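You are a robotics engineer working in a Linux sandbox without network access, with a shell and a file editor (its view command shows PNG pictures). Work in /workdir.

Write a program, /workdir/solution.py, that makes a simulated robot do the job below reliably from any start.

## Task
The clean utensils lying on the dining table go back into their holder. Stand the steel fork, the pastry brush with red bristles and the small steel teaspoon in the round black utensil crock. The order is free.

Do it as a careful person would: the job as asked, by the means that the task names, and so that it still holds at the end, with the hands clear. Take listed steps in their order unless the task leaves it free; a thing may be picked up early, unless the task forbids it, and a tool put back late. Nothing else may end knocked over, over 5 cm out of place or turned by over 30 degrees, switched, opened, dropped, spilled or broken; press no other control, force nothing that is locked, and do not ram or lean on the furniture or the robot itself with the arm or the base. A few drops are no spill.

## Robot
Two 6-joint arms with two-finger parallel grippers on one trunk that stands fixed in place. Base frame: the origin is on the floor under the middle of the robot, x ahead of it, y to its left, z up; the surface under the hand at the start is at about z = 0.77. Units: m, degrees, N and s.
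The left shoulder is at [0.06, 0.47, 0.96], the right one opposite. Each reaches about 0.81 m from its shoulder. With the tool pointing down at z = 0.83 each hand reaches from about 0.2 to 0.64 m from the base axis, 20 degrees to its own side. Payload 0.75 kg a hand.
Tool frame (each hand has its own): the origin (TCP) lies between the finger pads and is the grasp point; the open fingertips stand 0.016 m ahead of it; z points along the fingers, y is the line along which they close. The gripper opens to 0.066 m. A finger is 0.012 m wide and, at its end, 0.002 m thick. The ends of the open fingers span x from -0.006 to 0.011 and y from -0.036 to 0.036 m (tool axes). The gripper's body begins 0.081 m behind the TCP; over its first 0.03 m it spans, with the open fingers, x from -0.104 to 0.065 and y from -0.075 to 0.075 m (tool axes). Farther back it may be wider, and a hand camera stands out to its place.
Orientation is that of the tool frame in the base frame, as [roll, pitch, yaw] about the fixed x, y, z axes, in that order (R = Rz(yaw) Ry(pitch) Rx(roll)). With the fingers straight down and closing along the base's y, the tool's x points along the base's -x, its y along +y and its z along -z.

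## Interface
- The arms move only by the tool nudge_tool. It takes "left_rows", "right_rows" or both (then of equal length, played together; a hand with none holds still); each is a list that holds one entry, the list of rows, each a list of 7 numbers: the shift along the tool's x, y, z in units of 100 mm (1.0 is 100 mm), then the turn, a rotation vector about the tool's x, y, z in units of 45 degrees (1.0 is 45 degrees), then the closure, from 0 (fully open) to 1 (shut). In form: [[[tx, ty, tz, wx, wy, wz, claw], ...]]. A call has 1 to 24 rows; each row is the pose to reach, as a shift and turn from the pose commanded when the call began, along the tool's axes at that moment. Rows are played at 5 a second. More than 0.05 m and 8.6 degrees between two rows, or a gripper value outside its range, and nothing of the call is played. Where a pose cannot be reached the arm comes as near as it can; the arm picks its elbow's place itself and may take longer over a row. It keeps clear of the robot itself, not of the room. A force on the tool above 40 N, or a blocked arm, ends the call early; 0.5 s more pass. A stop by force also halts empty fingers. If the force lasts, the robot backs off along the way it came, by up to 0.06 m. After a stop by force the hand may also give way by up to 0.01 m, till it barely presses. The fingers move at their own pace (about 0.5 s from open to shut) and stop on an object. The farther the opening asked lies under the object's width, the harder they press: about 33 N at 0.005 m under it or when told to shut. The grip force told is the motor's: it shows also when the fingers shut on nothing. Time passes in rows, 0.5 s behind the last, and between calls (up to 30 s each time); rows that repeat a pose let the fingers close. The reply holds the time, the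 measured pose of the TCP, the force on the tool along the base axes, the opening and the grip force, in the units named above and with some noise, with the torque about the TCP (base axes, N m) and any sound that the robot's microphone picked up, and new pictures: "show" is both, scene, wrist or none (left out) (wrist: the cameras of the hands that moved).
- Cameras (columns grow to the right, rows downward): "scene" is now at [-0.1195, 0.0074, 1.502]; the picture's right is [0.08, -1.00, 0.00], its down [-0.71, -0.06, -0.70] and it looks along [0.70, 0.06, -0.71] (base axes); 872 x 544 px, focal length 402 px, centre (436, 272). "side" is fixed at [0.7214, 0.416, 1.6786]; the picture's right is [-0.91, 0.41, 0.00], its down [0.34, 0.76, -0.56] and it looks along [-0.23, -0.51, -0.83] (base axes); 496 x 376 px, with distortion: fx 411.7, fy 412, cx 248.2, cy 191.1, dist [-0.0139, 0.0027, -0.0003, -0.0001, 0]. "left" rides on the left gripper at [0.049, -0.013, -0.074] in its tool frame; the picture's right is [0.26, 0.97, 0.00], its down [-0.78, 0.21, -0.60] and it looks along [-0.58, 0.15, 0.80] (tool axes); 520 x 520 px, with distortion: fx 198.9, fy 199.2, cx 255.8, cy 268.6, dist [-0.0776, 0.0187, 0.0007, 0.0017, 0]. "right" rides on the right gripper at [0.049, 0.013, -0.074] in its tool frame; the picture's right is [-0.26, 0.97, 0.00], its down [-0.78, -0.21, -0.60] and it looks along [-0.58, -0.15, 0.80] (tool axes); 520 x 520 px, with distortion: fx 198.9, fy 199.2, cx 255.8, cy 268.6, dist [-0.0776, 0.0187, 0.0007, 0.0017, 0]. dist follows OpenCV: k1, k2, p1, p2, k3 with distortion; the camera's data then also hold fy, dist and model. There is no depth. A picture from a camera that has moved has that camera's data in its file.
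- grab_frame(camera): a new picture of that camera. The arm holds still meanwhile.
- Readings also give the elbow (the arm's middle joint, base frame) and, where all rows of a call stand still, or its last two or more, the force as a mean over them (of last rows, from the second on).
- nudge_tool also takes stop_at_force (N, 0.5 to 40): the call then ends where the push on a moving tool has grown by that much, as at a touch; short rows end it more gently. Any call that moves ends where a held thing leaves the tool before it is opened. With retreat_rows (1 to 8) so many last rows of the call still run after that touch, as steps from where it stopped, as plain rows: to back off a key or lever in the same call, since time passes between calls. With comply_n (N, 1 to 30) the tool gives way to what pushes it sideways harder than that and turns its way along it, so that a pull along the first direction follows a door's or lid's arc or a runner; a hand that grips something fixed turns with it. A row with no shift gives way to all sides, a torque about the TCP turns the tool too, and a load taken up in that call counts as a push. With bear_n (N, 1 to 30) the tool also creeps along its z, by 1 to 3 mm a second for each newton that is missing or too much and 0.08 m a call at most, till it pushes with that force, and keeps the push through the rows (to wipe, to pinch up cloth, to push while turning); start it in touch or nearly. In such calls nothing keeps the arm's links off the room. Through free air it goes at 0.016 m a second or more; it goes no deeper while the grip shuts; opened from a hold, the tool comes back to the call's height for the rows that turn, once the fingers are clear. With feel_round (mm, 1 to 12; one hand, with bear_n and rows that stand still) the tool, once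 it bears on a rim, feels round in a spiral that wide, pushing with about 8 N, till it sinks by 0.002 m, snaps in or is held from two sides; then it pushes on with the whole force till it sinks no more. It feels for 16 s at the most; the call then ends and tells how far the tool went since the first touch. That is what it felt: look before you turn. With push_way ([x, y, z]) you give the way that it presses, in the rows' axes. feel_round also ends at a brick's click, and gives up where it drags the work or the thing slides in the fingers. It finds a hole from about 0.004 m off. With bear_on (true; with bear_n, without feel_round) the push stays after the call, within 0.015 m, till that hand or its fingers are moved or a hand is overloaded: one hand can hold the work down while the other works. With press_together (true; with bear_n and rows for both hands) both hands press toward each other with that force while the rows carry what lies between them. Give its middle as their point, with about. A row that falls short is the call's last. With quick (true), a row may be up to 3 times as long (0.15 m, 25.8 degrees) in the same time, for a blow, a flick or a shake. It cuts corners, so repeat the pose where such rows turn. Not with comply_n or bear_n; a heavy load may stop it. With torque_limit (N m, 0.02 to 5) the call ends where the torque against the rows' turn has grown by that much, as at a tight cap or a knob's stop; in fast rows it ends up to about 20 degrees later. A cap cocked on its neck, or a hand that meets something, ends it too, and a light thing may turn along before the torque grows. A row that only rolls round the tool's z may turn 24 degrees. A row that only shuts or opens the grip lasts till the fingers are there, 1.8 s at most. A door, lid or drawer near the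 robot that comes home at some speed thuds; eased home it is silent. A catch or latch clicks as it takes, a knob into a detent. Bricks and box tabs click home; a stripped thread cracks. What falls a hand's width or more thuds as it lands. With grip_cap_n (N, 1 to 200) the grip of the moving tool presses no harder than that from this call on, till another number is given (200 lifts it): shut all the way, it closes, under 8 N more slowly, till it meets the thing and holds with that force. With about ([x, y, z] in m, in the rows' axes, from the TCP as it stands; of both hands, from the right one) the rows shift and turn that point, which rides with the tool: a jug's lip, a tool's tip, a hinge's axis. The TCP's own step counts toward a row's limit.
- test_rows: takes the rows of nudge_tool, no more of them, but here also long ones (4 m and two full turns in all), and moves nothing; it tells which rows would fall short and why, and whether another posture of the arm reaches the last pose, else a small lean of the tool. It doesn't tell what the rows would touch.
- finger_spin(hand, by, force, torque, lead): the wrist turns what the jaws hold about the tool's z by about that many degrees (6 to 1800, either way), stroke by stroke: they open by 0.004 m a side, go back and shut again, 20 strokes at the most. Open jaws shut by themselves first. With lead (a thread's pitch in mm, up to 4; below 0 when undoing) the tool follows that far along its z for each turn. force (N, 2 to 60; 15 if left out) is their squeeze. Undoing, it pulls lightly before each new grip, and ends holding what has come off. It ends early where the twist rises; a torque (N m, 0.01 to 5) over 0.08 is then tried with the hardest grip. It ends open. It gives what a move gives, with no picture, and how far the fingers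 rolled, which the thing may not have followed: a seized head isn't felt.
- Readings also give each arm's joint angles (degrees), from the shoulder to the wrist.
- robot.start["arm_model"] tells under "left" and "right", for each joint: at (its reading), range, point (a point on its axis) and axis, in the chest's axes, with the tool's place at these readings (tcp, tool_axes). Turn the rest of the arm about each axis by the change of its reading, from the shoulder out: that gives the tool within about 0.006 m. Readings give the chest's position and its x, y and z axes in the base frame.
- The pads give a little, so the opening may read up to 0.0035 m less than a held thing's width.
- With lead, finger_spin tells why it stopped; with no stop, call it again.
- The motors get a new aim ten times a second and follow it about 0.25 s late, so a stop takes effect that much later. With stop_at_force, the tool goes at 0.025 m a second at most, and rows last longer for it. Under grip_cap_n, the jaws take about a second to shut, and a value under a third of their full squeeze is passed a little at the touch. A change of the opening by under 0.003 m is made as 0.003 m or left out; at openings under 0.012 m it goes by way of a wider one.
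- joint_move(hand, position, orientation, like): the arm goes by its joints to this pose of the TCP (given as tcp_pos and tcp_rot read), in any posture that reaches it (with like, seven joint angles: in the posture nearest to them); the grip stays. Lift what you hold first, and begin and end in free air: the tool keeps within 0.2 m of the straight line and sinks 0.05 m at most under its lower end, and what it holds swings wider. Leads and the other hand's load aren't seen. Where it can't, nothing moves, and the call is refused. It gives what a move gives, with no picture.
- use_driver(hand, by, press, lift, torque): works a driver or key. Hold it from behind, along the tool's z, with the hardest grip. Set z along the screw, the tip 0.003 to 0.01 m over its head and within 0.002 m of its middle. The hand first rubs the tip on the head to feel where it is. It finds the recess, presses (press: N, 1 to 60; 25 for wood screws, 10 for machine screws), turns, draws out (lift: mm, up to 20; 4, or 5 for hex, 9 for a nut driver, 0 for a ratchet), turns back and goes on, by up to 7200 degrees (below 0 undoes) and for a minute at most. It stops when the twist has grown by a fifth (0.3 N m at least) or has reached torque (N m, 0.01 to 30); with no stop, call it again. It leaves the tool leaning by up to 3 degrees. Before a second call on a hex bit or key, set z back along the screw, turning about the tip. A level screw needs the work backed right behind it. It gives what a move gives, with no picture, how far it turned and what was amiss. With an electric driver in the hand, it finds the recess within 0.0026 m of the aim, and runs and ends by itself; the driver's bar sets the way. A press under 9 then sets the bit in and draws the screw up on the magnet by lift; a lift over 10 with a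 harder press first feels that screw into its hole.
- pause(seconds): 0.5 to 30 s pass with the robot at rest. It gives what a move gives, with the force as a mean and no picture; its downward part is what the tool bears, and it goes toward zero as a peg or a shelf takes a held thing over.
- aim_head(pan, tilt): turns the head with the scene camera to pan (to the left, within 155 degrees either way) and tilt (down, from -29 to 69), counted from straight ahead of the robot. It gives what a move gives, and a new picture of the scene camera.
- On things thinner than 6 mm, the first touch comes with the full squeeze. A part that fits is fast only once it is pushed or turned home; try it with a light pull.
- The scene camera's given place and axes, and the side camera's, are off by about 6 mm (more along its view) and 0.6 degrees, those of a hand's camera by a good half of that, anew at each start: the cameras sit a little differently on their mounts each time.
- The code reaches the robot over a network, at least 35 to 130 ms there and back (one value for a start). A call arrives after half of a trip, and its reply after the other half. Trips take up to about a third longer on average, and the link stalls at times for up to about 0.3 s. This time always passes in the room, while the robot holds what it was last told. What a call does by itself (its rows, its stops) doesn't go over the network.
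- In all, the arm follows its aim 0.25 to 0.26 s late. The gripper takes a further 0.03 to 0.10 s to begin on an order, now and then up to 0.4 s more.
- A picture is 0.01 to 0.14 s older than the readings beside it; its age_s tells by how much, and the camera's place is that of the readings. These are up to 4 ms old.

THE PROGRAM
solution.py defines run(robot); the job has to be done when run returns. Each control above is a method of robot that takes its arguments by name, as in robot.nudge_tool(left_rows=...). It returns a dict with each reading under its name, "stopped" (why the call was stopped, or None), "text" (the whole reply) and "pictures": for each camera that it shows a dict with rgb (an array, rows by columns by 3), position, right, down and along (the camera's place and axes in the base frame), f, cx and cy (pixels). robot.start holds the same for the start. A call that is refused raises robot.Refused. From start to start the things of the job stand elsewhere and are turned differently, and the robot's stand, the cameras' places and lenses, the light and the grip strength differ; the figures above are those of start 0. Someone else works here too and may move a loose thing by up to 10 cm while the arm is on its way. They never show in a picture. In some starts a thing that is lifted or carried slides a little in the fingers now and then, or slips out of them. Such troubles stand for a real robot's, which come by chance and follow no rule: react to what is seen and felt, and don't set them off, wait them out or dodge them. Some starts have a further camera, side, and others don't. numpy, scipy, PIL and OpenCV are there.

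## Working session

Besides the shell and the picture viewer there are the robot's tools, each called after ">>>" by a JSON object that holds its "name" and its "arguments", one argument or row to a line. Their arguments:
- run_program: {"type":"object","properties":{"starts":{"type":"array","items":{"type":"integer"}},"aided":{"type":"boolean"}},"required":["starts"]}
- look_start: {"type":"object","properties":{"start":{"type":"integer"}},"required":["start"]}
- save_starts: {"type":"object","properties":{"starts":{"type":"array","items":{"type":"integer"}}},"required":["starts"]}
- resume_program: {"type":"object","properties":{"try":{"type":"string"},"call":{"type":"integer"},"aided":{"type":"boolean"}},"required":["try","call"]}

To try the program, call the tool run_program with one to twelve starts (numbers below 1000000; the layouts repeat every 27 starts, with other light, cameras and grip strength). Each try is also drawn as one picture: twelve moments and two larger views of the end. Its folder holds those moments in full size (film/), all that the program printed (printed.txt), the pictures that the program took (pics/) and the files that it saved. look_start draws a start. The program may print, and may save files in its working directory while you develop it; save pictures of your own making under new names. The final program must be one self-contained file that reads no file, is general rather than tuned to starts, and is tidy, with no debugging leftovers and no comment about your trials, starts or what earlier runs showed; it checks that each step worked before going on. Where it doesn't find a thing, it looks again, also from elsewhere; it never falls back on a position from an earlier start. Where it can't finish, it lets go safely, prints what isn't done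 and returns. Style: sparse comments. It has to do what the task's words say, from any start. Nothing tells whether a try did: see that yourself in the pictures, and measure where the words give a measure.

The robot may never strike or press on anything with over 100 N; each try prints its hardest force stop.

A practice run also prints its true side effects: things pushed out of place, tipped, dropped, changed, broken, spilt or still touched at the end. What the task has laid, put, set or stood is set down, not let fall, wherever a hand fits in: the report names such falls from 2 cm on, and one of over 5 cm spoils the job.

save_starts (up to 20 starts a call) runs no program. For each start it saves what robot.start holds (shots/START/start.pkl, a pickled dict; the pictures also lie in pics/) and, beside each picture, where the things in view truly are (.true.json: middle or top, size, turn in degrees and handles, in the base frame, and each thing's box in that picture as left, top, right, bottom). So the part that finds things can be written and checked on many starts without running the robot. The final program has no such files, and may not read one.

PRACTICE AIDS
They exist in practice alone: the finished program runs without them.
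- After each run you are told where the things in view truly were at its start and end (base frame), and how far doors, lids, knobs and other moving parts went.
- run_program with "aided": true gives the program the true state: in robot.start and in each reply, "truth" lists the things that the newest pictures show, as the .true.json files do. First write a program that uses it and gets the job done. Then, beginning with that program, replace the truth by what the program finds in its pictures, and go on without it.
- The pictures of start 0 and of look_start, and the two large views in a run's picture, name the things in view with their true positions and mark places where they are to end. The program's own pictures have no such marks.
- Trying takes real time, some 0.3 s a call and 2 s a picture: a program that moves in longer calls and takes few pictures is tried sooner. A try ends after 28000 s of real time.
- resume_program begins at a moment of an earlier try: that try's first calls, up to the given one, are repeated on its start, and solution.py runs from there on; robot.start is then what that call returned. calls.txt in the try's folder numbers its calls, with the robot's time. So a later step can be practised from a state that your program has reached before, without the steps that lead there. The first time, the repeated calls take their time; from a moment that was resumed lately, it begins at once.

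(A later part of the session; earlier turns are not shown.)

```bash
cd /workdir; cat src/a_geometry.py src/b_vision.py
```

```text
"""Stand the teaspoon, the fork and the pastry brush in the utensil crock.

A pose is [x, y, z, heading, tilt, lean]: the pinch point between the fingertips, the bearing of
the plane between the jaws, the fingers' forward tilt in that plane and the plane's sideways lean.
"""
import itertools
from collections import namedtuple

import cv2
import numpy as np
from scipy import ndimage, optimize
from scipy.spatial.transform import Rotation

DEG = np.pi / 180
TABLE, FLOOR, RIM = 0.77, 0.777, 0.94
CROCK_TOP, CROCK_BASE, MOUTH = 0.075, 0.068, 0.070
BOTTLE_RADIUS, BOTTLE_TOP = 0.028, TABLE + 0.10
EDGE_FACE, FAR = 0.015, 0.92
TRUNK_FRONT, TRUNK_TOP = 0.135, 0.90

UNSEEN, GONE, SHOWS, CROCK_SHOWS = 0.15, 0.21, 0.38, 0.45

# inset and balance: from the handle's end to the grips for standing it and for a level carry.
Kind = namedtuple("Kind", "length inset balance opening stations widths")
KINDS = {
    "teaspoon": Kind(0.130, 0.014, 0.045, 0.036, (0, 0.090, 0.095, 0.102, 0.110, 0.119, 0.126, 0.130),
                     (0.0134, 0.0064, 0.0156, 0.0234, 0.026, 0.0234, 0.0156, 0.001)),
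    "fork": Kind(0.180, 0.020, 0.070, 0.036, (0, 0.125, 0.126, 0.180), (0.0134, 0.007, 0.022, 0.022)),
    "pastry brush": Kind(0.206, 0.035, 0.090, 0.044, (0, 0.003, 0.010, 0.060, 0.100, 0.147, 0.148, 0.206),
                         (0.002, 0.013, 0.0186, 0.0172, 0.0186, 0.026, 0.036, 0.036)),
}

SIDE = {"right": 1.0, "left": -1.0}
UPPER, FORE, WRIST, PINCH = np.array([0.06, 0.0, 0.30]), 0.30, 0.20, 0.014
REACH = 0.597
JOINT_LOW = np.array([-170, -100, 5, -165, 14, -168]) * DEG
JOINT_HIGH = np.array([170, 100, 170, 165, 122, 168]) * DEG
FULL_OPENING = 0.066
GRIPPER_BLOCKS = [((-0.03, -0.075, -0.111), (0.03, 0.075, -0.08)), ((0.038, -0.026, -0.09), (0.065, 0.026, -0.066)),
                  ((-0.11, -0.025, -0.137), (-0.06, 0.025, -0.088)), ((-0.04, -0.035, -0.23), (0.04, 0.035, -0.11))]
UP = np.array([0, 0, 1.0, 0, 0, 0])


class Trouble(Exception):
    """A step did not go as planned."""


def turn(axis, angle):
    i, j = (axis + 1) % 3, (axis + 2) % 3
    R = np.zeros(np.shape(angle) + (3, 3))
    R[..., axis, axis] = 1
    R[..., i, i] = R[..., j, j] = np.cos(angle)
    R[..., j, i], R[..., i, j] = np.sin(angle), -np.sin(angle)
    return R


def unit(angle):
    return np.stack([np.cos(angle), np.sin(angle)], -1)


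def wrap(angle):
    return (angle + np.pi) % (2 * np.pi) - np.pi


def norm(v):
    return np.linalg.norm(v, axis=-1)


def grid(*axes):
    return [a.ravel() for a in np.meshgrid(*axes, indexing="ij")]


def poses(xy, z, heading, tilt, lean=0.0):
    return np.stack(np.broadcast_arrays(xy[..., 0], xy[..., 1], z, heading, tilt, lean), -1)


def shoulder(hand):
    return np.array([0.06, -0.47 * SIDE[hand], 0.96])


def bearing(hand, xy):
    d = xy - shoulder(hand)[:2]
    return np.arctan2(d[..., 1], d[..., 0])


def tool_axes(pose):
    return turn(2, pose[..., 3]) @ turn(0, pose[..., 5]) @ turn(1, np.pi - pose[..., 4])


def wrist_offset(hand, pose):
    return pose[..., :3] - (WRIST + PINCH) * tool_axes(pose)[..., 2] - shoulder(hand)


def forward(hand, q):
    """The TCP, the tool's axes and the elbow at these joint angles."""
    s = SIDE[hand]
    upper = turn(2, s * q[..., 0]) @ turn(1, q[..., 1])
    fore = upper @ turn(1, q[..., 2])
    R = fore @ turn(2, s * q[..., 3]) @ turn(1, q[..., 4]) @ turn(2, s * q[..., 5])
    elbow = shoulder(hand) + upper @ UPPER
    return elbow + FORE * fore[..., 2] + WRIST * R[..., 2], R, elbow


def inverse(hand, pose):
    """Joint angles for the pose; one that lies too far out is drawn in level towards the shoulder."""
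    s, w, upper = SIDE[hand], wrist_offset(hand, pose), norm(UPPER)
    out = np.minimum(norm(w[..., :2]), np.sqrt(np.maximum(REACH ** 2 - w[..., 2] ** 2, 0.01)))
    bend = np.arccos(np.clip((out ** 2 + w[..., 2] ** 2 - upper ** 2 - FORE ** 2) / (2 * upper * FORE), -1, 1))
    waist = np.arctan2(w[..., 1], w[..., 0])
    slope = np.arctan2(out, w[..., 2]) - np.arctan2(FORE * np.sin(bend), upper + FORE * np.cos(bend))
    lift = slope - np.arctan2(UPPER[0], UPPER[2])
    M = np.swapaxes(turn(2, waist) @ turn(1, slope + bend), -1, -2) @ tool_axes(pose)
    return np.stack([s * waist, lift, slope + bend - lift, s * np.arctan2(M[..., 1, 2], M[..., 0, 2]),
                     np.arccos(np.clip(M[..., 2, 2], -1, 1)), s * np.arctan2(M[..., 2, 1], -M[..., 2, 0])], -1)


def in_range(q, margin=0.0):
    return np.all((q > JOINT_LOW + margin) & (q < JOINT_HIGH - margin), -1)


def reachable(hand, pose, spare=0.0):
    return (norm(wrist_offset(hand, pose)) <= REACH - spare) & in_range(inverse(hand, pose), 4 * DEG)


def pose_of(tcp, R):
    heading, lean = np.arctan2(-R[0, 1], R[1, 1]), np.arcsin(R[2, 1])
    fingers = (turn(2, heading) @ turn(0, lean)).T @ R[:, 2]
    return np.array([*(tcp + PINCH * R[:, 2]), heading, np.arctan2(fingers[0], -fingers[2]), lean])


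def glide(hand, knots):
    """Joint path through the poses, turning the way that the wrist's range allows."""
    knots = np.array(knots)
    outward = bearing(hand, knots[:, :2])
    knots[:, 3] = outward + wrap(knots[:, 3] - outward)
    steps = np.abs(np.diff(knots, axis=0)) / [0.01, 0.01, 0.01, 3 * DEG, 3 * DEG, 3 * DEG]
    legs = [np.linspace(a, b, int(n) + 3)[1:] for a, b, n in zip(knots, knots[1:], steps.max(1))]
    return inverse(hand, np.vstack([knots[:1], *legs]))


def swing(start, goal):
    """Joint path that is straight in the joints."""
    return np.linspace(start, goal, int(np.abs(goal - start).max() / (3 * DEG)) + 3)


def smooth(path):
    return in_range(path, -3 * DEG).all() and np.abs(np.diff(path, axis=0)).max() < 20 * DEG


def finger_solids(opening):
    """The corners of each finger, in the tool frame."""
    z, half, thick = np.array([[0.016, -0.051, -0.07], [0.006, 0.027, 0.027], [0.002, 0.028, 0.028]])
    return np.array([np.vstack([np.column_stack([a * half, b * (opening / 2 + c * thick), z]) for a in (-1, 1) for c in (0, 1)])
                     for b in (-1, 1)])


def hull_points(opening, spacing):
    """Points on the fingers and the gripper's body, in the tool frame."""
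    corners = finger_solids(opening).reshape(8, 3, 3)
    parts = [np.linspace(corners[:, 0], corners[:, 1], int(0.15 / spacing)).reshape(-1, 3), corners[:, 2]]
    for low, high in GRIPPER_BLOCKS:
        parts.append(np.column_stack(grid(*[np.linspace(a, b, int((b - a) / spacing) + 2) for a, b in zip(low, high)])))
    return np.vstack(parts)


# inset: from the handle's end to the pinch; angle: from the fingers' direction forward to the head.
Hold = namedtuple("Hold", "name inset angle")


def load_points(hold):
    """Points along the held utensil up to its head, in the tool frame."""
    s = np.linspace(0, KINDS[hold.name].length, 8) - hold.inset
    return [0, 0, PINCH] + s[:, None] * [-np.sin(hold.angle), 0, np.cos(hold.angle)]


def placed(hand, q, points):
    tcp, R, _ = forward(hand, q)
    return tcp[..., None, :] + points @ np.swapaxes(R, -1, -2)


def gap_to_cylinder(points, centre, radius, top):
    side, above = norm(points[..., :2] - centre) - radius, points[..., 2] - top
    return np.where((side > 0) & (above > 0), np.hypot(side, above), np.maximum(side, above))


def project(view, points):
    d = points - view["position"]
    depth = np.maximum(d @ view["along"], 1e-3)
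    x, y = d @ view["right"] / depth, d @ view["down"] / depth
    k1, k2, p1, p2, k3 = view.get("dist", np.zeros(5))
    r2 = np.minimum(x * x + y * y, 5.0)
    gain = 1 + r2 * (k1 + r2 * (k2 + r2 * k3))
    x, y = x * gain + 2 * p1 * x * y + p2 * (r2 + 2 * x * x), y * gain + p1 * (r2 + 2 * y * y) + 2 * p2 * x * y
    return np.stack([view["f"] * x + view["cx"], view.get("fy", view["f"]) * y + view["cy"]], -1)


def sample(image, pixels):
    """The image at these pixels, NaN outside it."""
    flat = pixels.reshape(-1, pixels.shape[-2], 2).astype(np.float32)
    values = cv2.remap(image.astype(np.float32), flat, None, cv2.INTER_LINEAR, borderValue=(np.nan,) * 4)
    return values.reshape(pixels.shape[:-1] + image.shape[2:])


def plane(middle, half, step, z=TABLE):
    x, y = [m + np.arange(-h, h + step / 2, step) for m, h in zip(middle, half)]
    return np.stack(np.broadcast_arrays(x[:, None], y[None], z), -1)


def redness(rgb):
    return (rgb[..., 0] - 2 * rgb[..., 1] + rgb[..., 2]) / (rgb.sum(-1) + 15)


def largest_blob(mask, radius):
    disc = cv2.getStructuringElement(cv2.MORPH_ELLIPSE, (2 * radius + 1,) * 2)
    labels, count = ndimage.label(cv2.morphologyEx(mask.astype(np.uint8), cv2.MORPH_OPEN, disc))
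    return labels == 1 + np.argmax(np.bincount(labels.ravel())[1:]) if count else labels > 0


def table_outline(front, middle, half, depth):
    angle = np.linspace(90, 270, 31) * DEG
    x = np.concatenate([np.linspace(1.1, front + depth, 6)[:-1], front + depth * (1 + np.cos(angle)), np.linspace(front + depth, 1.1, 6)[1:]])
    return np.column_stack([x, middle + half * np.concatenate([np.ones(5), np.sin(angle), -np.ones(5)])])


def find_table(view):
    """Counter-clockwise outline of the red-brown table top with its rounded end."""
    red = np.clip(redness(cv2.GaussianBlur(view["rgb"].astype(np.float32), (0, 0), 2)), -0.02, 0.12)

    def contrast(shape, offsets):
        front, middle, half, depth = shape
        rings = np.array([table_outline(front - d, middle, half + d, depth + d) for d in (*-offsets, *offsets)])
        inner, outer = np.split(sample(red, project(view, np.insert(rings, 2, TABLE, -1))), 2)
        return np.nan_to_num(inner - outer).mean()

    shapes = itertools.product(np.arange(0.2, 0.42, 0.02), np.arange(-0.4, 0.41, 0.02), [0.5], [0.4])
    shape = max(shapes, key=lambda s: contrast(s, np.array([0.015, 0.04])))
    fit = optimize.minimize(lambda s: -contrast(s, np.array([0.008, 0.016, 0.03])), shape, method="Nelder-Mead",
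                            options={"initial_simplex": shape + 0.02 * np.eye(5, 4), "xatol": 1e-3})
    return table_outline(*fit.x + [EDGE_FACE, 0, -0.005, -EDGE_FACE])


def find_bottle(view, room):
    """Foot of the yellow bottle that stands among the utensils."""
    points = plane((0.7, 0), (0.45, 0.7), 0.003)
    rgb = np.nan_to_num(sample(cv2.GaussianBlur(view["rgb"].astype(np.float32), (0, 0), 1), project(view, points)))
    blob = largest_blob((redness(rgb) < -0.09) & (room.inside(points[..., :2]) > 0), 3)
    if blob.sum() < 60:
        return None
    seen = points[blob][:, :2]
    away = seen.mean(0) - view["position"][:2]
    away /= norm(away)
    return seen.mean(0) + away * (np.percentile((seen - seen.mean(0)) @ away, 1) + 0.02)


def circle(centre, radius, angle=np.linspace(2 * np.pi, 0, 48, False)):
    """Points round a level circle, clockwise from above."""
    return np.asarray(centre)[..., None, :] + radius * np.insert(unit(angle), 2, 0, -1)


def silhouette(view, solid, margin):
    hull = cv2.convexHull(np.clip(project(view, solid), -3000, 3000).astype(np.int32))
    mask = cv2.fillConvexPoly(np.zeros(view["rgb"].shape[:2], np.uint8), hull, 1)
    return (cv2.dilate if margin > 0 else cv2.erode)(mask, np.ones((2 * abs(margin) + 1,) * 2)) > 0


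def shades(view):
    """Brightness, redness and their local spread in units of a faint edge; NaN behind the hand's own fingers."""
    rgb = cv2.GaussianBlur(view["rgb"].astype(np.float32), (0, 0), 0.7)
    maps = np.dstack([np.log(rgb.mean(-1) + 8) / 0.6, redness(rgb) / 0.05])
    maps = np.dstack([maps, cv2.blur(cv2.morphologyEx(maps, cv2.MORPH_GRADIENT, np.ones((7, 7))).sum(-1), (5, 5))])
    for finger in view.get("fingers", ()):
        maps[silhouette(view, finger, 4)] = np.nan
    return maps


def across_outline(view, maps, outline, reach):
    """The maps so many pixels inside and outside closed outlines that run clockwise from above."""
    pixels = project(view, outline)
    tangent = np.roll(pixels, -1, -2) - np.roll(pixels, 1, -2)
    inward = tangent[..., ::-1] * [-1, 1] / (norm(tangent)[..., None] + 1e-9)
    return sample(maps, pixels + reach * inward), sample(maps, pixels - reach * inward)


def saturate(contrast):
    return np.nan_to_num(contrast ** 2 / (1 + contrast ** 2), nan=UNSEEN)


def climb(score, start, steps, rounds):
    """Pattern search for the parameters with the highest score."""
    moves = np.column_stack(grid(*[(0, -1, 1)] * len(start))) * steps
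    best = np.array(start, float)
    for _ in range(rounds):
        for _ in range(6):
            scores = score(best + moves)
            best = best + moves[scores.argmax()]
            if scores.argmax() == 0:
                break
        moves = moves / 2
    return best, scores.max()


def find_crock(view, middle, half):
    """The middle of the dark crock as seen from afar, and how well it shows."""
    maps = shades(view)
    pixel = norm(view["position"] - [*middle, RIM]) / view["f"]

    def darker(outline, reach):
        inside, outside = across_outline(view, maps, outline, reach)
        return saturate(1.2 * np.maximum(outside - inside, 0)[..., 0])

    def score(places, reach):
        towards = view["position"] - places
        near_half = np.arctan2(towards[:, 1:2], towards[:, :1]) + np.linspace(85, -85, 12) * DEG
        foot = circle(places - [0, 0, RIM - TABLE], CROCK_BASE, near_half)
        sides = np.linspace(circle(places, CROCK_TOP, near_half), foot, 10, axis=1)[:, :-1]
        wall = darker(np.concatenate([sides[:, :, 0], foot, sides[:, ::-1, -1]], 1), reach + 1)[:, 1:-1]
        return 0.6 * darker(circle(places, MOUTH), reach).mean(-1) + 0.4 * wall.mean(-1) - 500 * (places[:, 2] - RIM) ** 2

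    places = plane(middle, half, 0.008, RIM).reshape(-1, 3)
    place, _ = climb(lambda p: score(p, 0.008 / pixel), places[score(places, 0.008 / pixel).argmax()], 0.003, 1)
    place, best = climb(lambda p: score(p, max(0.0022 / pixel, 1.2)), place, 0.002, 3)
    return place[:2], best


def find_rim(view, guess):
    """The middle of the crock's rim as the hand's camera sees it from close by, or None if too little of it shows."""
    if view["position"][2] < RIM + 0.06:
        return None
    maps = shades(view)

    def edges(places, reach):
        """How the rim's outer edge shows against the room, and its inner edge against the dark inside."""
        rims = np.array([circle(places, radius, np.linspace(2 * np.pi, 0, 72, False)) for radius in (CROCK_TOP, MOUTH)])
        inside, outside = across_outline(view, maps, rims, reach)
        contrast = np.maximum(outside - inside, 0)[..., :2].sum(-1)
        contrast[0, np.sum((view["position"] - rims[0]) * (rims[0] - places[:, None]), -1) > 0] = np.nan
        return contrast ** 2 / (1 + contrast ** 2)

    def score(places, reach):
        return np.nan_to_num(edges(places, reach), nan=0.4).mean((0, 2)) - norm((places - [*guess, RIM]) * [2, 2, 8]) ** 2

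    places = np.vstack([plane(guess, (0.036, 0.036), 0.004, RIM + dz).reshape(-1, 3) for dz in (-0.008, 0, 0.008)])
    fits = [climb(lambda p: score(p, 4) + score(p, 2), place, 0.002, 3) for place in places[np.argsort(-score(places, 7))[:8]]]
    place = max(fits, key=lambda fit: fit[1])[0]
    shown = edges(place[None], 3)
    return place if np.nansum(shown) > 16 and np.nanmean(shown) > 0.5 else None


def outline_of(kind):
    """Points round the utensil: along it from its middle, and across it."""
    s, half = kind.stations, np.array(kind.widths) / 2
    corners = np.column_stack([np.r_[s, s[::-1], 0] - kind.length / 2, np.r_[half, -half[::-1], half[0]]])
    way = np.append(0, np.cumsum(norm(np.diff(corners, axis=0) * [1, 2])))
    return np.column_stack([np.interp(np.linspace(0, way[-1], 100, False), way, c) for c in corners.T])


def edge_contrast(step, red=False):
    """How much a step from the wood to a utensil shows: steel and the brush's handle are less red."""
    return np.abs(step[..., 0]) + np.where(red, 0.7 * np.abs(step[..., 1]), np.maximum(-step[..., 1], 0))


def rough_places(view, maps, room, middle, half, step=0.002):
    """For each utensil, places (x, y, yaw) where both of its long edges show, best first."""
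    points = plane(middle, (half + 0.11,) * 2, step, TABLE + 0.004)
    flat = sample(maps[..., :2], project(view, points))
    if half > 0.1:
        flat[(room.inside(points[::4, ::4, :2]).repeat(4, 0).repeat(4, 1)[:len(flat), :len(flat)] < 0.005) | (points[..., 0] > FAR)] = np.nan
    size, rim = len(flat), round(0.11 / step)
    centre, inner = np.full(2, (size - 1) / 2), size - 2 * rim
    found = {name: [] for name in KINDS}
    for yaw in np.arange(0, 180, 4) * DEG:
        spin = turn(2, yaw)[:2, :2]
        turned = cv2.warpAffine(flat, np.column_stack([spin[::-1], centre - spin[::-1] @ centre]), (size, size),
                                flags=cv2.WARP_INVERSE_MAP | cv2.INTER_LINEAR, borderValue=(np.nan,) * 4)
        steps = turned[:-3] - turned[3:]
        left, right = saturate(edge_contrast(steps)), saturate(edge_contrast(-steps))
        for (name, kind), way in itertools.product(KINDS.items(), (1, -1)):
            s = np.linspace(0.006, min(kind.length - 0.008, 0.165), 16)
            offsets = np.column_stack([way * (s - kind.length / 2), np.interp(s, kind.stations, kind.widths) / 2])
            score = sum(np.minimum(left[rim - 2 + r:, rim + c:][:inner, :inner], right[rim - 2 - r:, rim + c:][:inner, :inner])
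                        for c, r in np.round(offsets / step).astype(int))
            for _ in range(3):
                r, c = np.unravel_index(score.argmax(), score.shape)
                xy = middle + step * spin @ ([c + rim, r + rim - 0.5] - centre)
                found[name].append((-score[r, c], *xy, yaw + np.pi * (way < 0)))
                score[max(r - 8, 0):r + 9, max(c - 15, 0):c + 16] = 0
    for name, places in found.items():
        found[name] = []
        for _, *place in sorted(places)[:150]:
            if all(norm(np.subtract(place, p)[:2]) > 0.018 or abs(wrap(place[2] - p[2])) > 0.3 for p in found[name]):
                found[name].append(place)
    return found


Lying = namedtuple("Lying", "middle yaw score")


def fit_utensil(view, maps, name, guess, table=TABLE):
    """Fit the place, turn and apparent size of the utensil's outline to the edges in the picture."""
    local, brush = outline_of(KINDS[name]), name == "pastry brush"
    ferrule = np.column_stack(grid((0.038, 0.050), (-0.006, 0, 0.006)))

    def score(fits):
        def lay(points):
            flat = fits[:, None, :2] + fits[:, 3, None, None] * points @ turn(2, -fits[:, 2])[:, :2, :2]
            return np.insert(flat, 2, table + (0.007 if brush else 0.003), -1)

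        inside, outside = across_outline(view, maps, lay(local), 1.5)
        share = edge_contrast(inside - outside, brush & (local[:, 0] > 0.044)) / (1 + (inside + outside)[..., 2] / 2)
        total = np.average(np.nan_to_num(share, nan=UNSEEN), -1, np.where(np.isnan(share), 0.4, 1)) - 2 * (fits[:, 3] - 1) ** 2
        if brush:
            handle, head = np.split(sample(maps[..., 1], project(view, lay(ferrule))), 2, -1)
            total += 0.2 * np.tanh(np.nan_to_num(head - handle, nan=2).mean(-1) / 4) - 0.07
        return total

    (x, y, yaw, scale), best = climb(score, [*guess, 1], [0.004, 0.004, 2 * DEG, 0.03], 4)
    return Lying([x, y] + (1 - scale) * KINDS[name].length / 2 * unit(yaw), yaw, best)


def find_utensils(view, room, middle, half, wanted):
    """The utensils that lie in a patch of the table; no two are taken for the same thing."""
    maps = shades(view)
    if view["position"][2] > RIM + 0.1:
        for centre, radius, top in ((room.crock, CROCK_TOP + 0.004, RIM), (room.bottle, 0.022, BOTTLE_TOP)):
            if centre is not None:
                maps[silhouette(view, np.vstack([circle([*centre, z], radius) for z in (TABLE, top)]), 1)] = np.nan
    options = []
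    for name, places in rough_places(view, maps, room, np.array(middle), half).items():
        options.append([(0, name, None)])
        for fit in (fit_utensil(view, maps, name, place) for place in places[:16]):
            gain = fit.score - SHOWS - 0.07 * (name not in wanted) - 0.03 * sum(norm(fit.middle - xy) < 0.03 for xy in room.misses)
            if name in room.lying:
                known = room.lying[name]
                gain += 0.05 * np.exp(-(norm(fit.middle - known.middle) / 0.04) ** 2) * max(np.cos(fit.yaw - known.yaw), 0.5)
            if gain > 0:
                options[-1].append((gain, name, fit))

    def apart(a, b):
        d = (b.middle - a.middle) @ turn(2, a.yaw)[:2, :2]
        return abs(d[0]) > 0.11 or abs(d[1]) > 0.018 or abs(np.sin(a.yaw - b.yaw)) > 0.35

    def possible(choice):
        return all(apart(*pair) for pair in itertools.combinations([fit for _, _, fit in choice if fit], 2))

    best = max(filter(possible, itertools.product(*options)), key=lambda choice: sum(gain for gain, _, _ in choice))
    return {name: fit for _, name, fit in best if fit}
```

```bash
cd /workdir; cat src/c_plan.py
```

```text
class Room:
    """What is known of the table and the things on it."""

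    def __init__(self, outline):
        self.outline, self.crock, self.bottle = outline, None, None
        self.lying, self.standing, self.failed, self.misses = {}, {}, [], []

    def shift(self, by):
        """Take over the offset between two cameras' views of the same things."""
        self.crock, self.bottle = self.crock + by, None if self.bottle is None else self.bottle + by
        self.lying = {name: thing._replace(middle=thing.middle + by) for name, thing in self.lying.items()}

    def inside(self, xy):
        """Distance from the table's edge."""
        edge = np.roll(self.outline, -1, 0) - self.outline
        normal = np.column_stack([-edge[:, 1], edge[:, 0]]) / norm(edge)[:, None]
        return (xy @ normal.T - np.sum(normal * self.outline, 1)).min(-1)

    def gap_to_tall(self, points, crock=True):
        gap = np.ones(points.shape[:-1])
        if crock:
            top = max([RIM] + [FLOOR + KINDS[name].length for name in self.standing])
            gap = gap_to_cylinder(points, self.crock, CROCK_TOP + 0.2 * (top - RIM), top)
        if self.bottle is not None:
            gap = np.minimum(gap, gap_to_cylinder(points, self.bottle, BOTTLE_RADIUS, BOTTLE_TOP))
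        return gap

    def gap_to_lying(self, xy, but):
        gap = np.ones(xy.shape[:-1])
        for name, thing in self.lying.items():
            if name != but:
                kind, d = KINDS[name], xy - thing.middle
                along = np.clip(d @ unit(thing.yaw), -kind.length / 2, kind.length / 2)
                width = np.interp(along + kind.length / 2, kind.stations, kind.widths)
                gap = np.minimum(gap, norm(d - along[..., None] * unit(thing.yaw)) - width / 2)
        return gap

    def drop_risk(self, points):
        """How likely a thing that slips here is to go over the table's edge or to hit the bottle."""
        xy, spread = points[..., :2], 0.05 + 0.7 * np.minimum(points[..., 2] - TABLE, 0.18)
        risk = squeeze(self.inside(xy) / spread, 1, 0.3)
        return risk if self.bottle is None else risk + 0.4 * squeeze(norm(xy - self.bottle) / spread, 1, 0.3)

    def clearance(self, hand, q, opening, hold=None, crock=True):
        """Least distance of gripper, forearm and load from the tall things, the table and the trunk."""
        local = hull_points(opening, 0.045)
        points = placed(hand, q, local)
        tcp, R, elbow = forward(hand, q)
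        forearm = np.linspace(elbow, tcp - WRIST * R[..., 2], 7, axis=-2)
        gaps = [self.gap_to_tall(points, crock), self.gap_to_tall(forearm) - 0.035, points[..., local[:, 2] < -0.06, 2] - TABLE,
                np.maximum(points[..., 0] - TRUNK_FRONT, points[..., 2] - TRUNK_TOP - 0.03)]
        if hold:
            gaps.append(self.gap_to_tall(placed(hand, q, load_points(hold)), crock) - 0.012)
        return np.min([g.min(-1) for g in gaps], 0)


def squeeze(value, easy, tight):
    """Cost that rises from 0 at the easy value to 1 at the tight one."""
    return np.maximum((value - easy) / (tight - easy), 0) ** 2


def strain(hand, pose):
    """How awkward a pose is for the arm; infinite where it is out of reach."""
    q, reach = inverse(hand, pose), norm(wrist_offset(hand, pose))
    spare = np.minimum(q - JOINT_LOW, JOINT_HIGH - q).min(-1)
    cost = squeeze(reach, 0.555, REACH) + squeeze(spare, 20 * DEG, 4 * DEG) + 0.3 * (q[..., 5] / np.pi) ** 2 + squeeze(np.abs(q[..., 3]), 90 * DEG, 150 * DEG)
    return np.where((reach < REACH - 0.002) & (spare > 3 * DEG), cost, np.inf)


# foot and head: where the utensil's lower and upper end come to rest, from the crock's axis.
Release = namedtuple("Release", "cost pose top foot head")


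def release(room, hand, hold, like=None):
    """How to let the held utensil down into the crock, already leaning towards a free part of the wall near its foot."""
    kind = KINDS[hold.name]
    drop, short = kind.length - hold.inset, kind.length < RIM - FLOOR
    heading, slant, offset, aside = grid(np.arange(0, 360, 6) * DEG, np.array([-16, -12, 12, 16] if short else [-15, -12, 12, 15]) * DEG,
                                         (0.012, 0.020) if short else (0.008, 0.016), [0] if short else (-0.026, 0, 0.026))
    wall, outward = unit(heading + np.pi * (slant > 0)), bearing(hand, room.crock)
    foot = offset[:, None] * wall + aside[:, None] * unit(heading + np.pi / 2)
    head = foot + (np.sqrt(0.065 ** 2 - aside ** 2) - offset)[:, None] * wall
    pose = poses(room.crock + foot + drop * np.abs(np.sin(slant))[:, None] * wall, FLOOR + drop * np.cos(slant),
                 outward + wrap(heading - outward), slant - hold.angle)
    cost = 0.6 * (offset < offset.max()) + (1.2 if short else 0.6) * (np.abs(slant) < slant.max()) + 0.4 * (aside != 0)
    cost += 0.5 * squeeze(np.abs(pose[:, 4]), 60 * DEG, 85 * DEG) + 1.0 * (short and hold.angle < 0)
    for name, other in room.standing.items():
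        apart = norm(np.linspace(foot - other.foot, head - other.head, 4)).min(0)
        cost += (1.5 if name == "teaspoon" else 1) * squeeze(apart, 0.036, 0.018)
    if like is not None:
        cost += (norm(wrap(pose[:, 3:] - like[3:])) / (15 * DEG)) ** 2 + (norm(pose[:, :2] - like[:2]) / 0.04) ** 2
    keep = np.flatnonzero(norm(wrist_offset(hand, pose)) < REACH + (0.01 if like is not None else -0.015))
    keep = keep[np.argsort(cost[keep])[:500]]
    pose, wall, foot, head, cost = pose[keep], wall[keep], foot[keep], head[keep], cost[keep]

    local = hull_points(kind.widths[3] + 0.01, 0.013) - [0, 0, PINCH]
    points = pose[:, None, :3] + local[local[:, 2] > -0.155] @ np.swapaxes(tool_axes(pose), 1, 2)
    xy = points[..., :2] - room.crock
    below = RIM * (np.abs(norm(xy) - (MOUTH + CROCK_TOP) / 2) < 0.010)
    for name, other in room.standing.items():
        below = np.maximum(below, (FLOOR + KINDS[name].length) * (norm(xy - other.head) < 0.025))
    fall = (below + 0.005 - points[..., 2]).max(-1, initial=0.003)
    pose[:, 2] += fall
    cost += strain(hand, pose) + (fall / 0.032) ** 2 + (fall > 0.048)
    for k in np.argsort(cost)[:20]:
        if not np.isfinite(cost[k]) or fall[k] > 0.075:
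            continue
        top = pose[k] + [*-0.4 * foot[k], RIM + 0.035 - FLOOR - fall[k], 0, 0, 0]
        path = glide(hand, [top, pose[k]])
        stray = norm(placed(hand, path, load_points(hold))[:, -1, :2] - room.crock).max()
        if smooth(path) and stray < 0.04 and room.clearance(hand, path, 0.02, crock=False).min() > 0.02:
            return Release(cost[k], pose[k], top, foot[k], head[k])
    return None


def table_poses(xy, heading, tilt):
    """Poses in which the fingertips' lowest corners touch the table at xy."""
    ahead = 0.003 * np.clip(tilt / (20 * DEG), -1, 1)
    return poses(xy + ahead[..., None] * unit(heading), TABLE + 0.002 * np.cos(tilt) + 0.006 * np.abs(np.sin(tilt)), heading, tilt)


def table_strain(hand, pose):
    return strain(hand, pose) + squeeze(pose[..., 4], 10 * DEG, 42 * DEG) + squeeze(pose[..., 4], -20 * DEG, -40 * DEG)


Grasp = namedtuple("Grasp", "cost hand pose hold")
CARRY_ANGLES = {way * np.pi / 2 - tilt * DEG: 0.0 for way in (1, -1) for tilt in range(-35, 41, 5)}


def standing_angles(room, hand, name):
    """The angles of a hold at the handle's end in which this hand can stand the utensil, with the cost of that."""
    releases = {a: release(room, hand, Hold(name, KINDS[name].inset, a)) for a in CARRY_ANGLES if abs(a) < 86 * DEG}
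    return {angle: found.cost for angle, found in releases.items() if found}


def grasps(room, hand, name, thing, angles):
    """Grasps on the handle at these angles, best first: at its end, or near its middle if only to carry it."""
    kind, carry = KINDS[name], angles is CARRY_ANGLES
    insets = kind.balance * np.array([0.3, 0.65, 1.0, 1.35, 1.7, 2.1]) if carry else [kind.inset]
    inset, angle, skew = grid(insets, list(angles), np.arange(-4, 5) * (10 if carry else 3) * DEG)
    xy = thing.middle + (inset - kind.length / 2)[:, None] * unit(thing.yaw)
    pose = table_poses(xy, thing.yaw + skew + np.pi * (angle < 0), np.sign(angle) * np.pi / 2 - angle)
    cost = table_strain(hand, pose) + [angles[a] for a in angle] + (skew / ((15 if carry else 8) * DEG)) ** 2
    cost += 2 * carry * (inset / kind.balance - 1) ** 2 + 2 * squeeze(room.inside(xy), 0.025, 0.0)
    for other in room.failed:
        cost += 1.5 * (norm(pose[:, :2] - other[:2]) < 0.03) * (norm(wrap(pose[:, 3:] - other[3:])) < 15 * DEG)
    keep = np.flatnonzero(np.isfinite(cost))
    keep = keep[np.argsort(cost[keep])[:250]]
    inset, angle, pose, cost = inset[keep], angle[keep], pose[keep], cost[keep]
    gap = np.min([room.clearance(hand, inverse(hand, pose + z * UP), kind.opening) + z / 4 for z in (0, 0.08)], 0)
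    fingers = pose[:, None, :2] + unit(pose[:, 3] + np.pi / 2)[:, None] * [[-1], [1]] * (kind.opening / 2 + 0.006)
    span = (np.linspace(0, kind.length, 8) - inset[:, None]) * np.sign(angle)[:, None]
    aligned = np.insert(pose[:, None, :2] + span[..., None] * unit(pose[:, 3])[:, None], 2, TABLE, -1)
    cost += 2 * squeeze(gap, 0.04, 0.018) + squeeze(room.gap_to_lying(fingers, name).min(-1), 0.012, 0.0)
    cost += squeeze(room.gap_to_tall(aligned).min(-1), 0.02, 0.0)
    return [Grasp(cost[k], hand, pose[k], Hold(name, inset[k], angle[k])) for k in np.argsort(cost) if gap[k] > 0.012]


def staging(room, grasp, taker, angles):
    """Where a utensil held in this grasp is best laid for the taker: the cost and the hand's pose there."""
    name, inset, angle = grasp.hold
    kind = KINDS[name]
    x, y, yaw = grid(np.arange(0.34, 0.70, 0.02), np.arange(-0.46, 0.47, 0.02), np.arange(0, 360, 15) * DEG)
    xy = np.column_stack([x, y])
    pose = table_poses(xy, yaw + np.pi * (angle < 0), np.full(len(x), grasp.pose[4]))
    cost = strain(grasp.hand, pose) + norm(xy - grasp.pose[:2]) / 0.4
    keep = np.isfinite(cost)
    xy, yaw, pose, cost = xy[keep], yaw[keep], pose[keep], cost[keep]
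    body = xy[:, None] + (np.linspace(0, kind.length, 8) - inset)[:, None] * unit(yaw)[:, None]
    edge, others = room.inside(body).min(1), room.gap_to_lying(body, name).min(1)
    tall = room.gap_to_tall(np.insert(body, 2, TABLE, -1)).min(1)
    cost += squeeze(edge, 0.08, 0.04) + squeeze(others, 0.055, 0.03) + squeeze(tall, 0.07, 0.04)
    keep = np.flatnonzero((edge > 0.025) & (others > 0.024) & (tall > 0.028))
    handle = body[keep, 0] + kind.inset * unit(yaw[keep])
    hoped = np.min([table_strain(taker, table_poses(handle, yaw[keep] + np.pi * (a < 0), np.full(len(keep), np.sign(a) * np.pi / 2 - a))) + extra
                    for a, extra in angles.items()], 0)
    order = np.argsort(cost[keep] + hoped)[:400]
    keep, hoped = keep[order], hoped[order]
    gap = room.clearance(grasp.hand, inverse(grasp.hand, pose[keep]), kind.opening)
    cost[keep] += np.where(gap > 0.015, 2 * squeeze(gap, 0.04, 0.018), np.inf)
    best = np.inf, None
    for bound, k in sorted(zip(cost[keep] + hoped, keep))[:80]:
        if bound < best[0]:
            for taken in grasps(room, taker, name, Lying(body[k].mean(0), yaw[k], 0), angles)[:1]:
                best = min(best, (cost[k] + taken.cost, pose[k]), key=lambda option: option[0])
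    return best


# spot: where the fingertips come down, along and across the utensil from its middle.
Shove = namedtuple("Shove", "cost hand pose spot stroke")


def crowding(room, name, middle, yaw):
    """How badly a utensil would lie there for taking it."""
    body = middle[..., None, :] + np.linspace(-0.5, 0.5, 7)[:, None] * KINDS[name].length * unit(yaw)[..., None, :]
    tall = room.gap_to_tall(np.insert(body, 2, TABLE, -1))
    reach = np.min([norm(middle - shoulder(hand)[:2]) for hand in SIDE], 0)
    cost = 3 * squeeze(tall, 0.12, 0.04).mean(-1) + squeeze(tall.min(-1), 0.015, 0.0) + squeeze(reach, 0.55, 0.62)
    return cost + squeeze(room.inside(body).min(-1), 0.06, 0.02) + squeeze(room.gap_to_lying(body, name).min(-1), 0.025, 0.0)


def shove(room, name):
    """A stroke of the shut fingertips that rakes the utensil out of a place where it cannot be grasped."""
    kind, thing = KINDS[name], room.lying[name]
    share, side, slew, length = grid(np.linspace(-0.42, 0.42, 7), (1, -1), np.array([-35, 0, 35]) * DEG, (0.05, 0.09))
    spot = np.column_stack([share * kind.length, -side * np.interp((share + 0.5) * kind.length, kind.stations, kind.widths) / 2])
    start = thing.middle + spot @ turn(2, -thing.yaw)[:2, :2]
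    way, yaw = thing.yaw + side * np.pi / 2 + slew, thing.yaw
    stroke = length[:, None] * unit(way)
    for _ in range(5):
        yaw = yaw + length / 5 * np.sin(way - yaw) * share / (kind.length * (share ** 2 + 0.08))
    gain = crowding(room, name, start + stroke - spot[:, :1] * unit(yaw), yaw) - crowding(room, name, thing.middle, np.array(thing.yaw))
    k, heading, tilt = grid(np.flatnonzero(gain < -0.3), np.arange(0, 360, 15) * DEG, np.array([-35, -20, 0, 20, 38]) * DEG)
    first, last = table_poses(start[k], heading, tilt), table_poses(start[k] + stroke[k], heading, tilt)
    options = []
    for hand in SIDE:
        cost = gain[k] + table_strain(hand, first) + strain(hand, last) + squeeze(np.abs(slew[k]), 0, 50 * DEG)
        cost += sum(1.5 * (norm(first[:, :2] - other[:2]) < 0.02) for other in room.failed)
        keep = np.flatnonzero(np.isfinite(cost))
        keep = keep[np.argsort(cost[keep])[:1500]]
        gap = np.min([room.clearance(hand, inverse(hand, pose[keep]), 0.02) for pose in (first, first + 0.08 * UP, last)], 0)
        options += [Shove(cost[i] + 2 * squeeze(g, 0.04, 0.018), hand, first[i], spot[k[i]], stroke[k[i]]) for i, g in zip(keep, gap) if g > 0.01]
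    return min(options, key=lambda option: option.cost, default=None)


# taker is None if the grasping hand stands the utensil itself; angles are those of the hand that comes last.
Plan = namedtuple("Plan", "cost grasp taker angles")
RELAY_COST = 2.0


def plan(room, name):
    """The easiest next step for a utensil: to stand it, to lay it where it can be taken well, or to rake it free."""
    thing = room.lying[name]
    carries = {hand: grasps(room, hand, name, thing, CARRY_ANGLES) for hand in SIDE}
    if all(grasp.cost > 7 for found in carries.values() for grasp in found) and (stroke := shove(room, name)):
        return stroke
    takers = {hand: angles for hand in SIDE if (angles := standing_angles(room, hand, name))}
    plans = [Plan(g.cost, g, None, angles) for hand, angles in takers.items() for g in grasps(room, hand, name, thing, angles)[:1]]
    for hand, (taker, angles) in itertools.product(SIDE, takers.items()):
        options = {}
        for grasp in carries[hand]:
            options.setdefault((grasp.hold.angle > 0, round(grasp.pose[4] / (25 * DEG))), grasp)
        for grasp in list(options.values())[:4]:
            if grasp.cost + RELAY_COST + min(angles.values()) < min([p.cost for p in plans], default=np.inf):
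                plans.append(Plan(grasp.cost + RELAY_COST + staging(room, grasp, taker, angles)[0], grasp, taker, angles))
                if hand != taker and plans[-1].cost > 15:
                    cost = grasp.cost + 15 + staging(room, grasp, taker, CARRY_ANGLES)[0]
                    plans.append(Plan(cost, grasp, taker, CARRY_ANGLES))
    return min((p for p in plans if np.isfinite(p.cost)), key=lambda p: p.cost, default=None)


def route(room, hand, start, goal, opening, hold=None):
    """A joint path from start to goal with room to spare, which keeps a load over the table."""
    local = np.vstack([finger_solids(opening)[:, 0], *([load_points(hold)] if hold else [])])
    ends = room.clearance(hand, inverse(hand, np.array([start, goal])), opening, hold).min()
    options = []
    drawn_in = -unit(bearing(hand, np.array([start[:2], goal[:2]])))
    shifts = [0 * drawn_in, 0.08 * drawn_in, 0.16 * drawn_in]
    if hold:
        shifts += [[share * ([0.58, room.outline[:, 1].mean()] - start[:2]), [0, 0]] for share in (0.35, 0.7)]
    for height, shift in itertools.product((0.0, 0.82, 0.85, 0.9, 0.96, 1.02, 1.08, 1.14, 1.2), shifts):
        vias = np.array([start, goal])
        vias[:, 2] = np.maximum(vias[:, 2], height)
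        vias[:, :2] += shift
        for a, b in (vias, (vias[0], goal), (start, vias[1])):
            first, last = glide(hand, [start, a]), glide(hand, [b, goal])
            for middle in (glide(hand, [a, b]), swing(first[-1], last[0])):
                path = np.vstack([first, middle, last])
                if smooth(path):
                    points = placed(hand, path, local)
                    low = points[..., 2].min(-1) - TABLE
                    steps = norm(np.diff(points[:, [0, -1]], axis=0)).mean(1)
                    cost = steps.sum() + 0.3 * squeeze(low.min(), min(0.035, low[0], low[-1]), 0.0)
                    cost += 0.1 * squeeze(path[:, 4].min(), 25 * DEG, 14 * DEG)
                    if hold:
                        cost += steps @ room.drop_risk(points[1:, [-8, -4]]).mean(1) / 0.15
                    if low.min() > min(0.015, low[0], low[-1]) - 0.003:
                        options.append((cost, path))
    best = np.inf, None
    for cost, path in sorted(options, key=lambda option: option[0]):
        if cost < best[0]:
            gap = room.clearance(hand, path[::2], opening, hold)
            cost += 0.5 * squeeze(gap, 0.055, 0.03).mean() + 0.3 * squeeze(gap.min(), min(0.045, ends), min(0.045, ends) - 0.01)
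            if gap.min() > min(0.012, ends - 0.004) and cost < best[0]:
                best = cost, path
    if best[1] is None:
        raise Trouble("no free way for the arm")
    return best[1]
```

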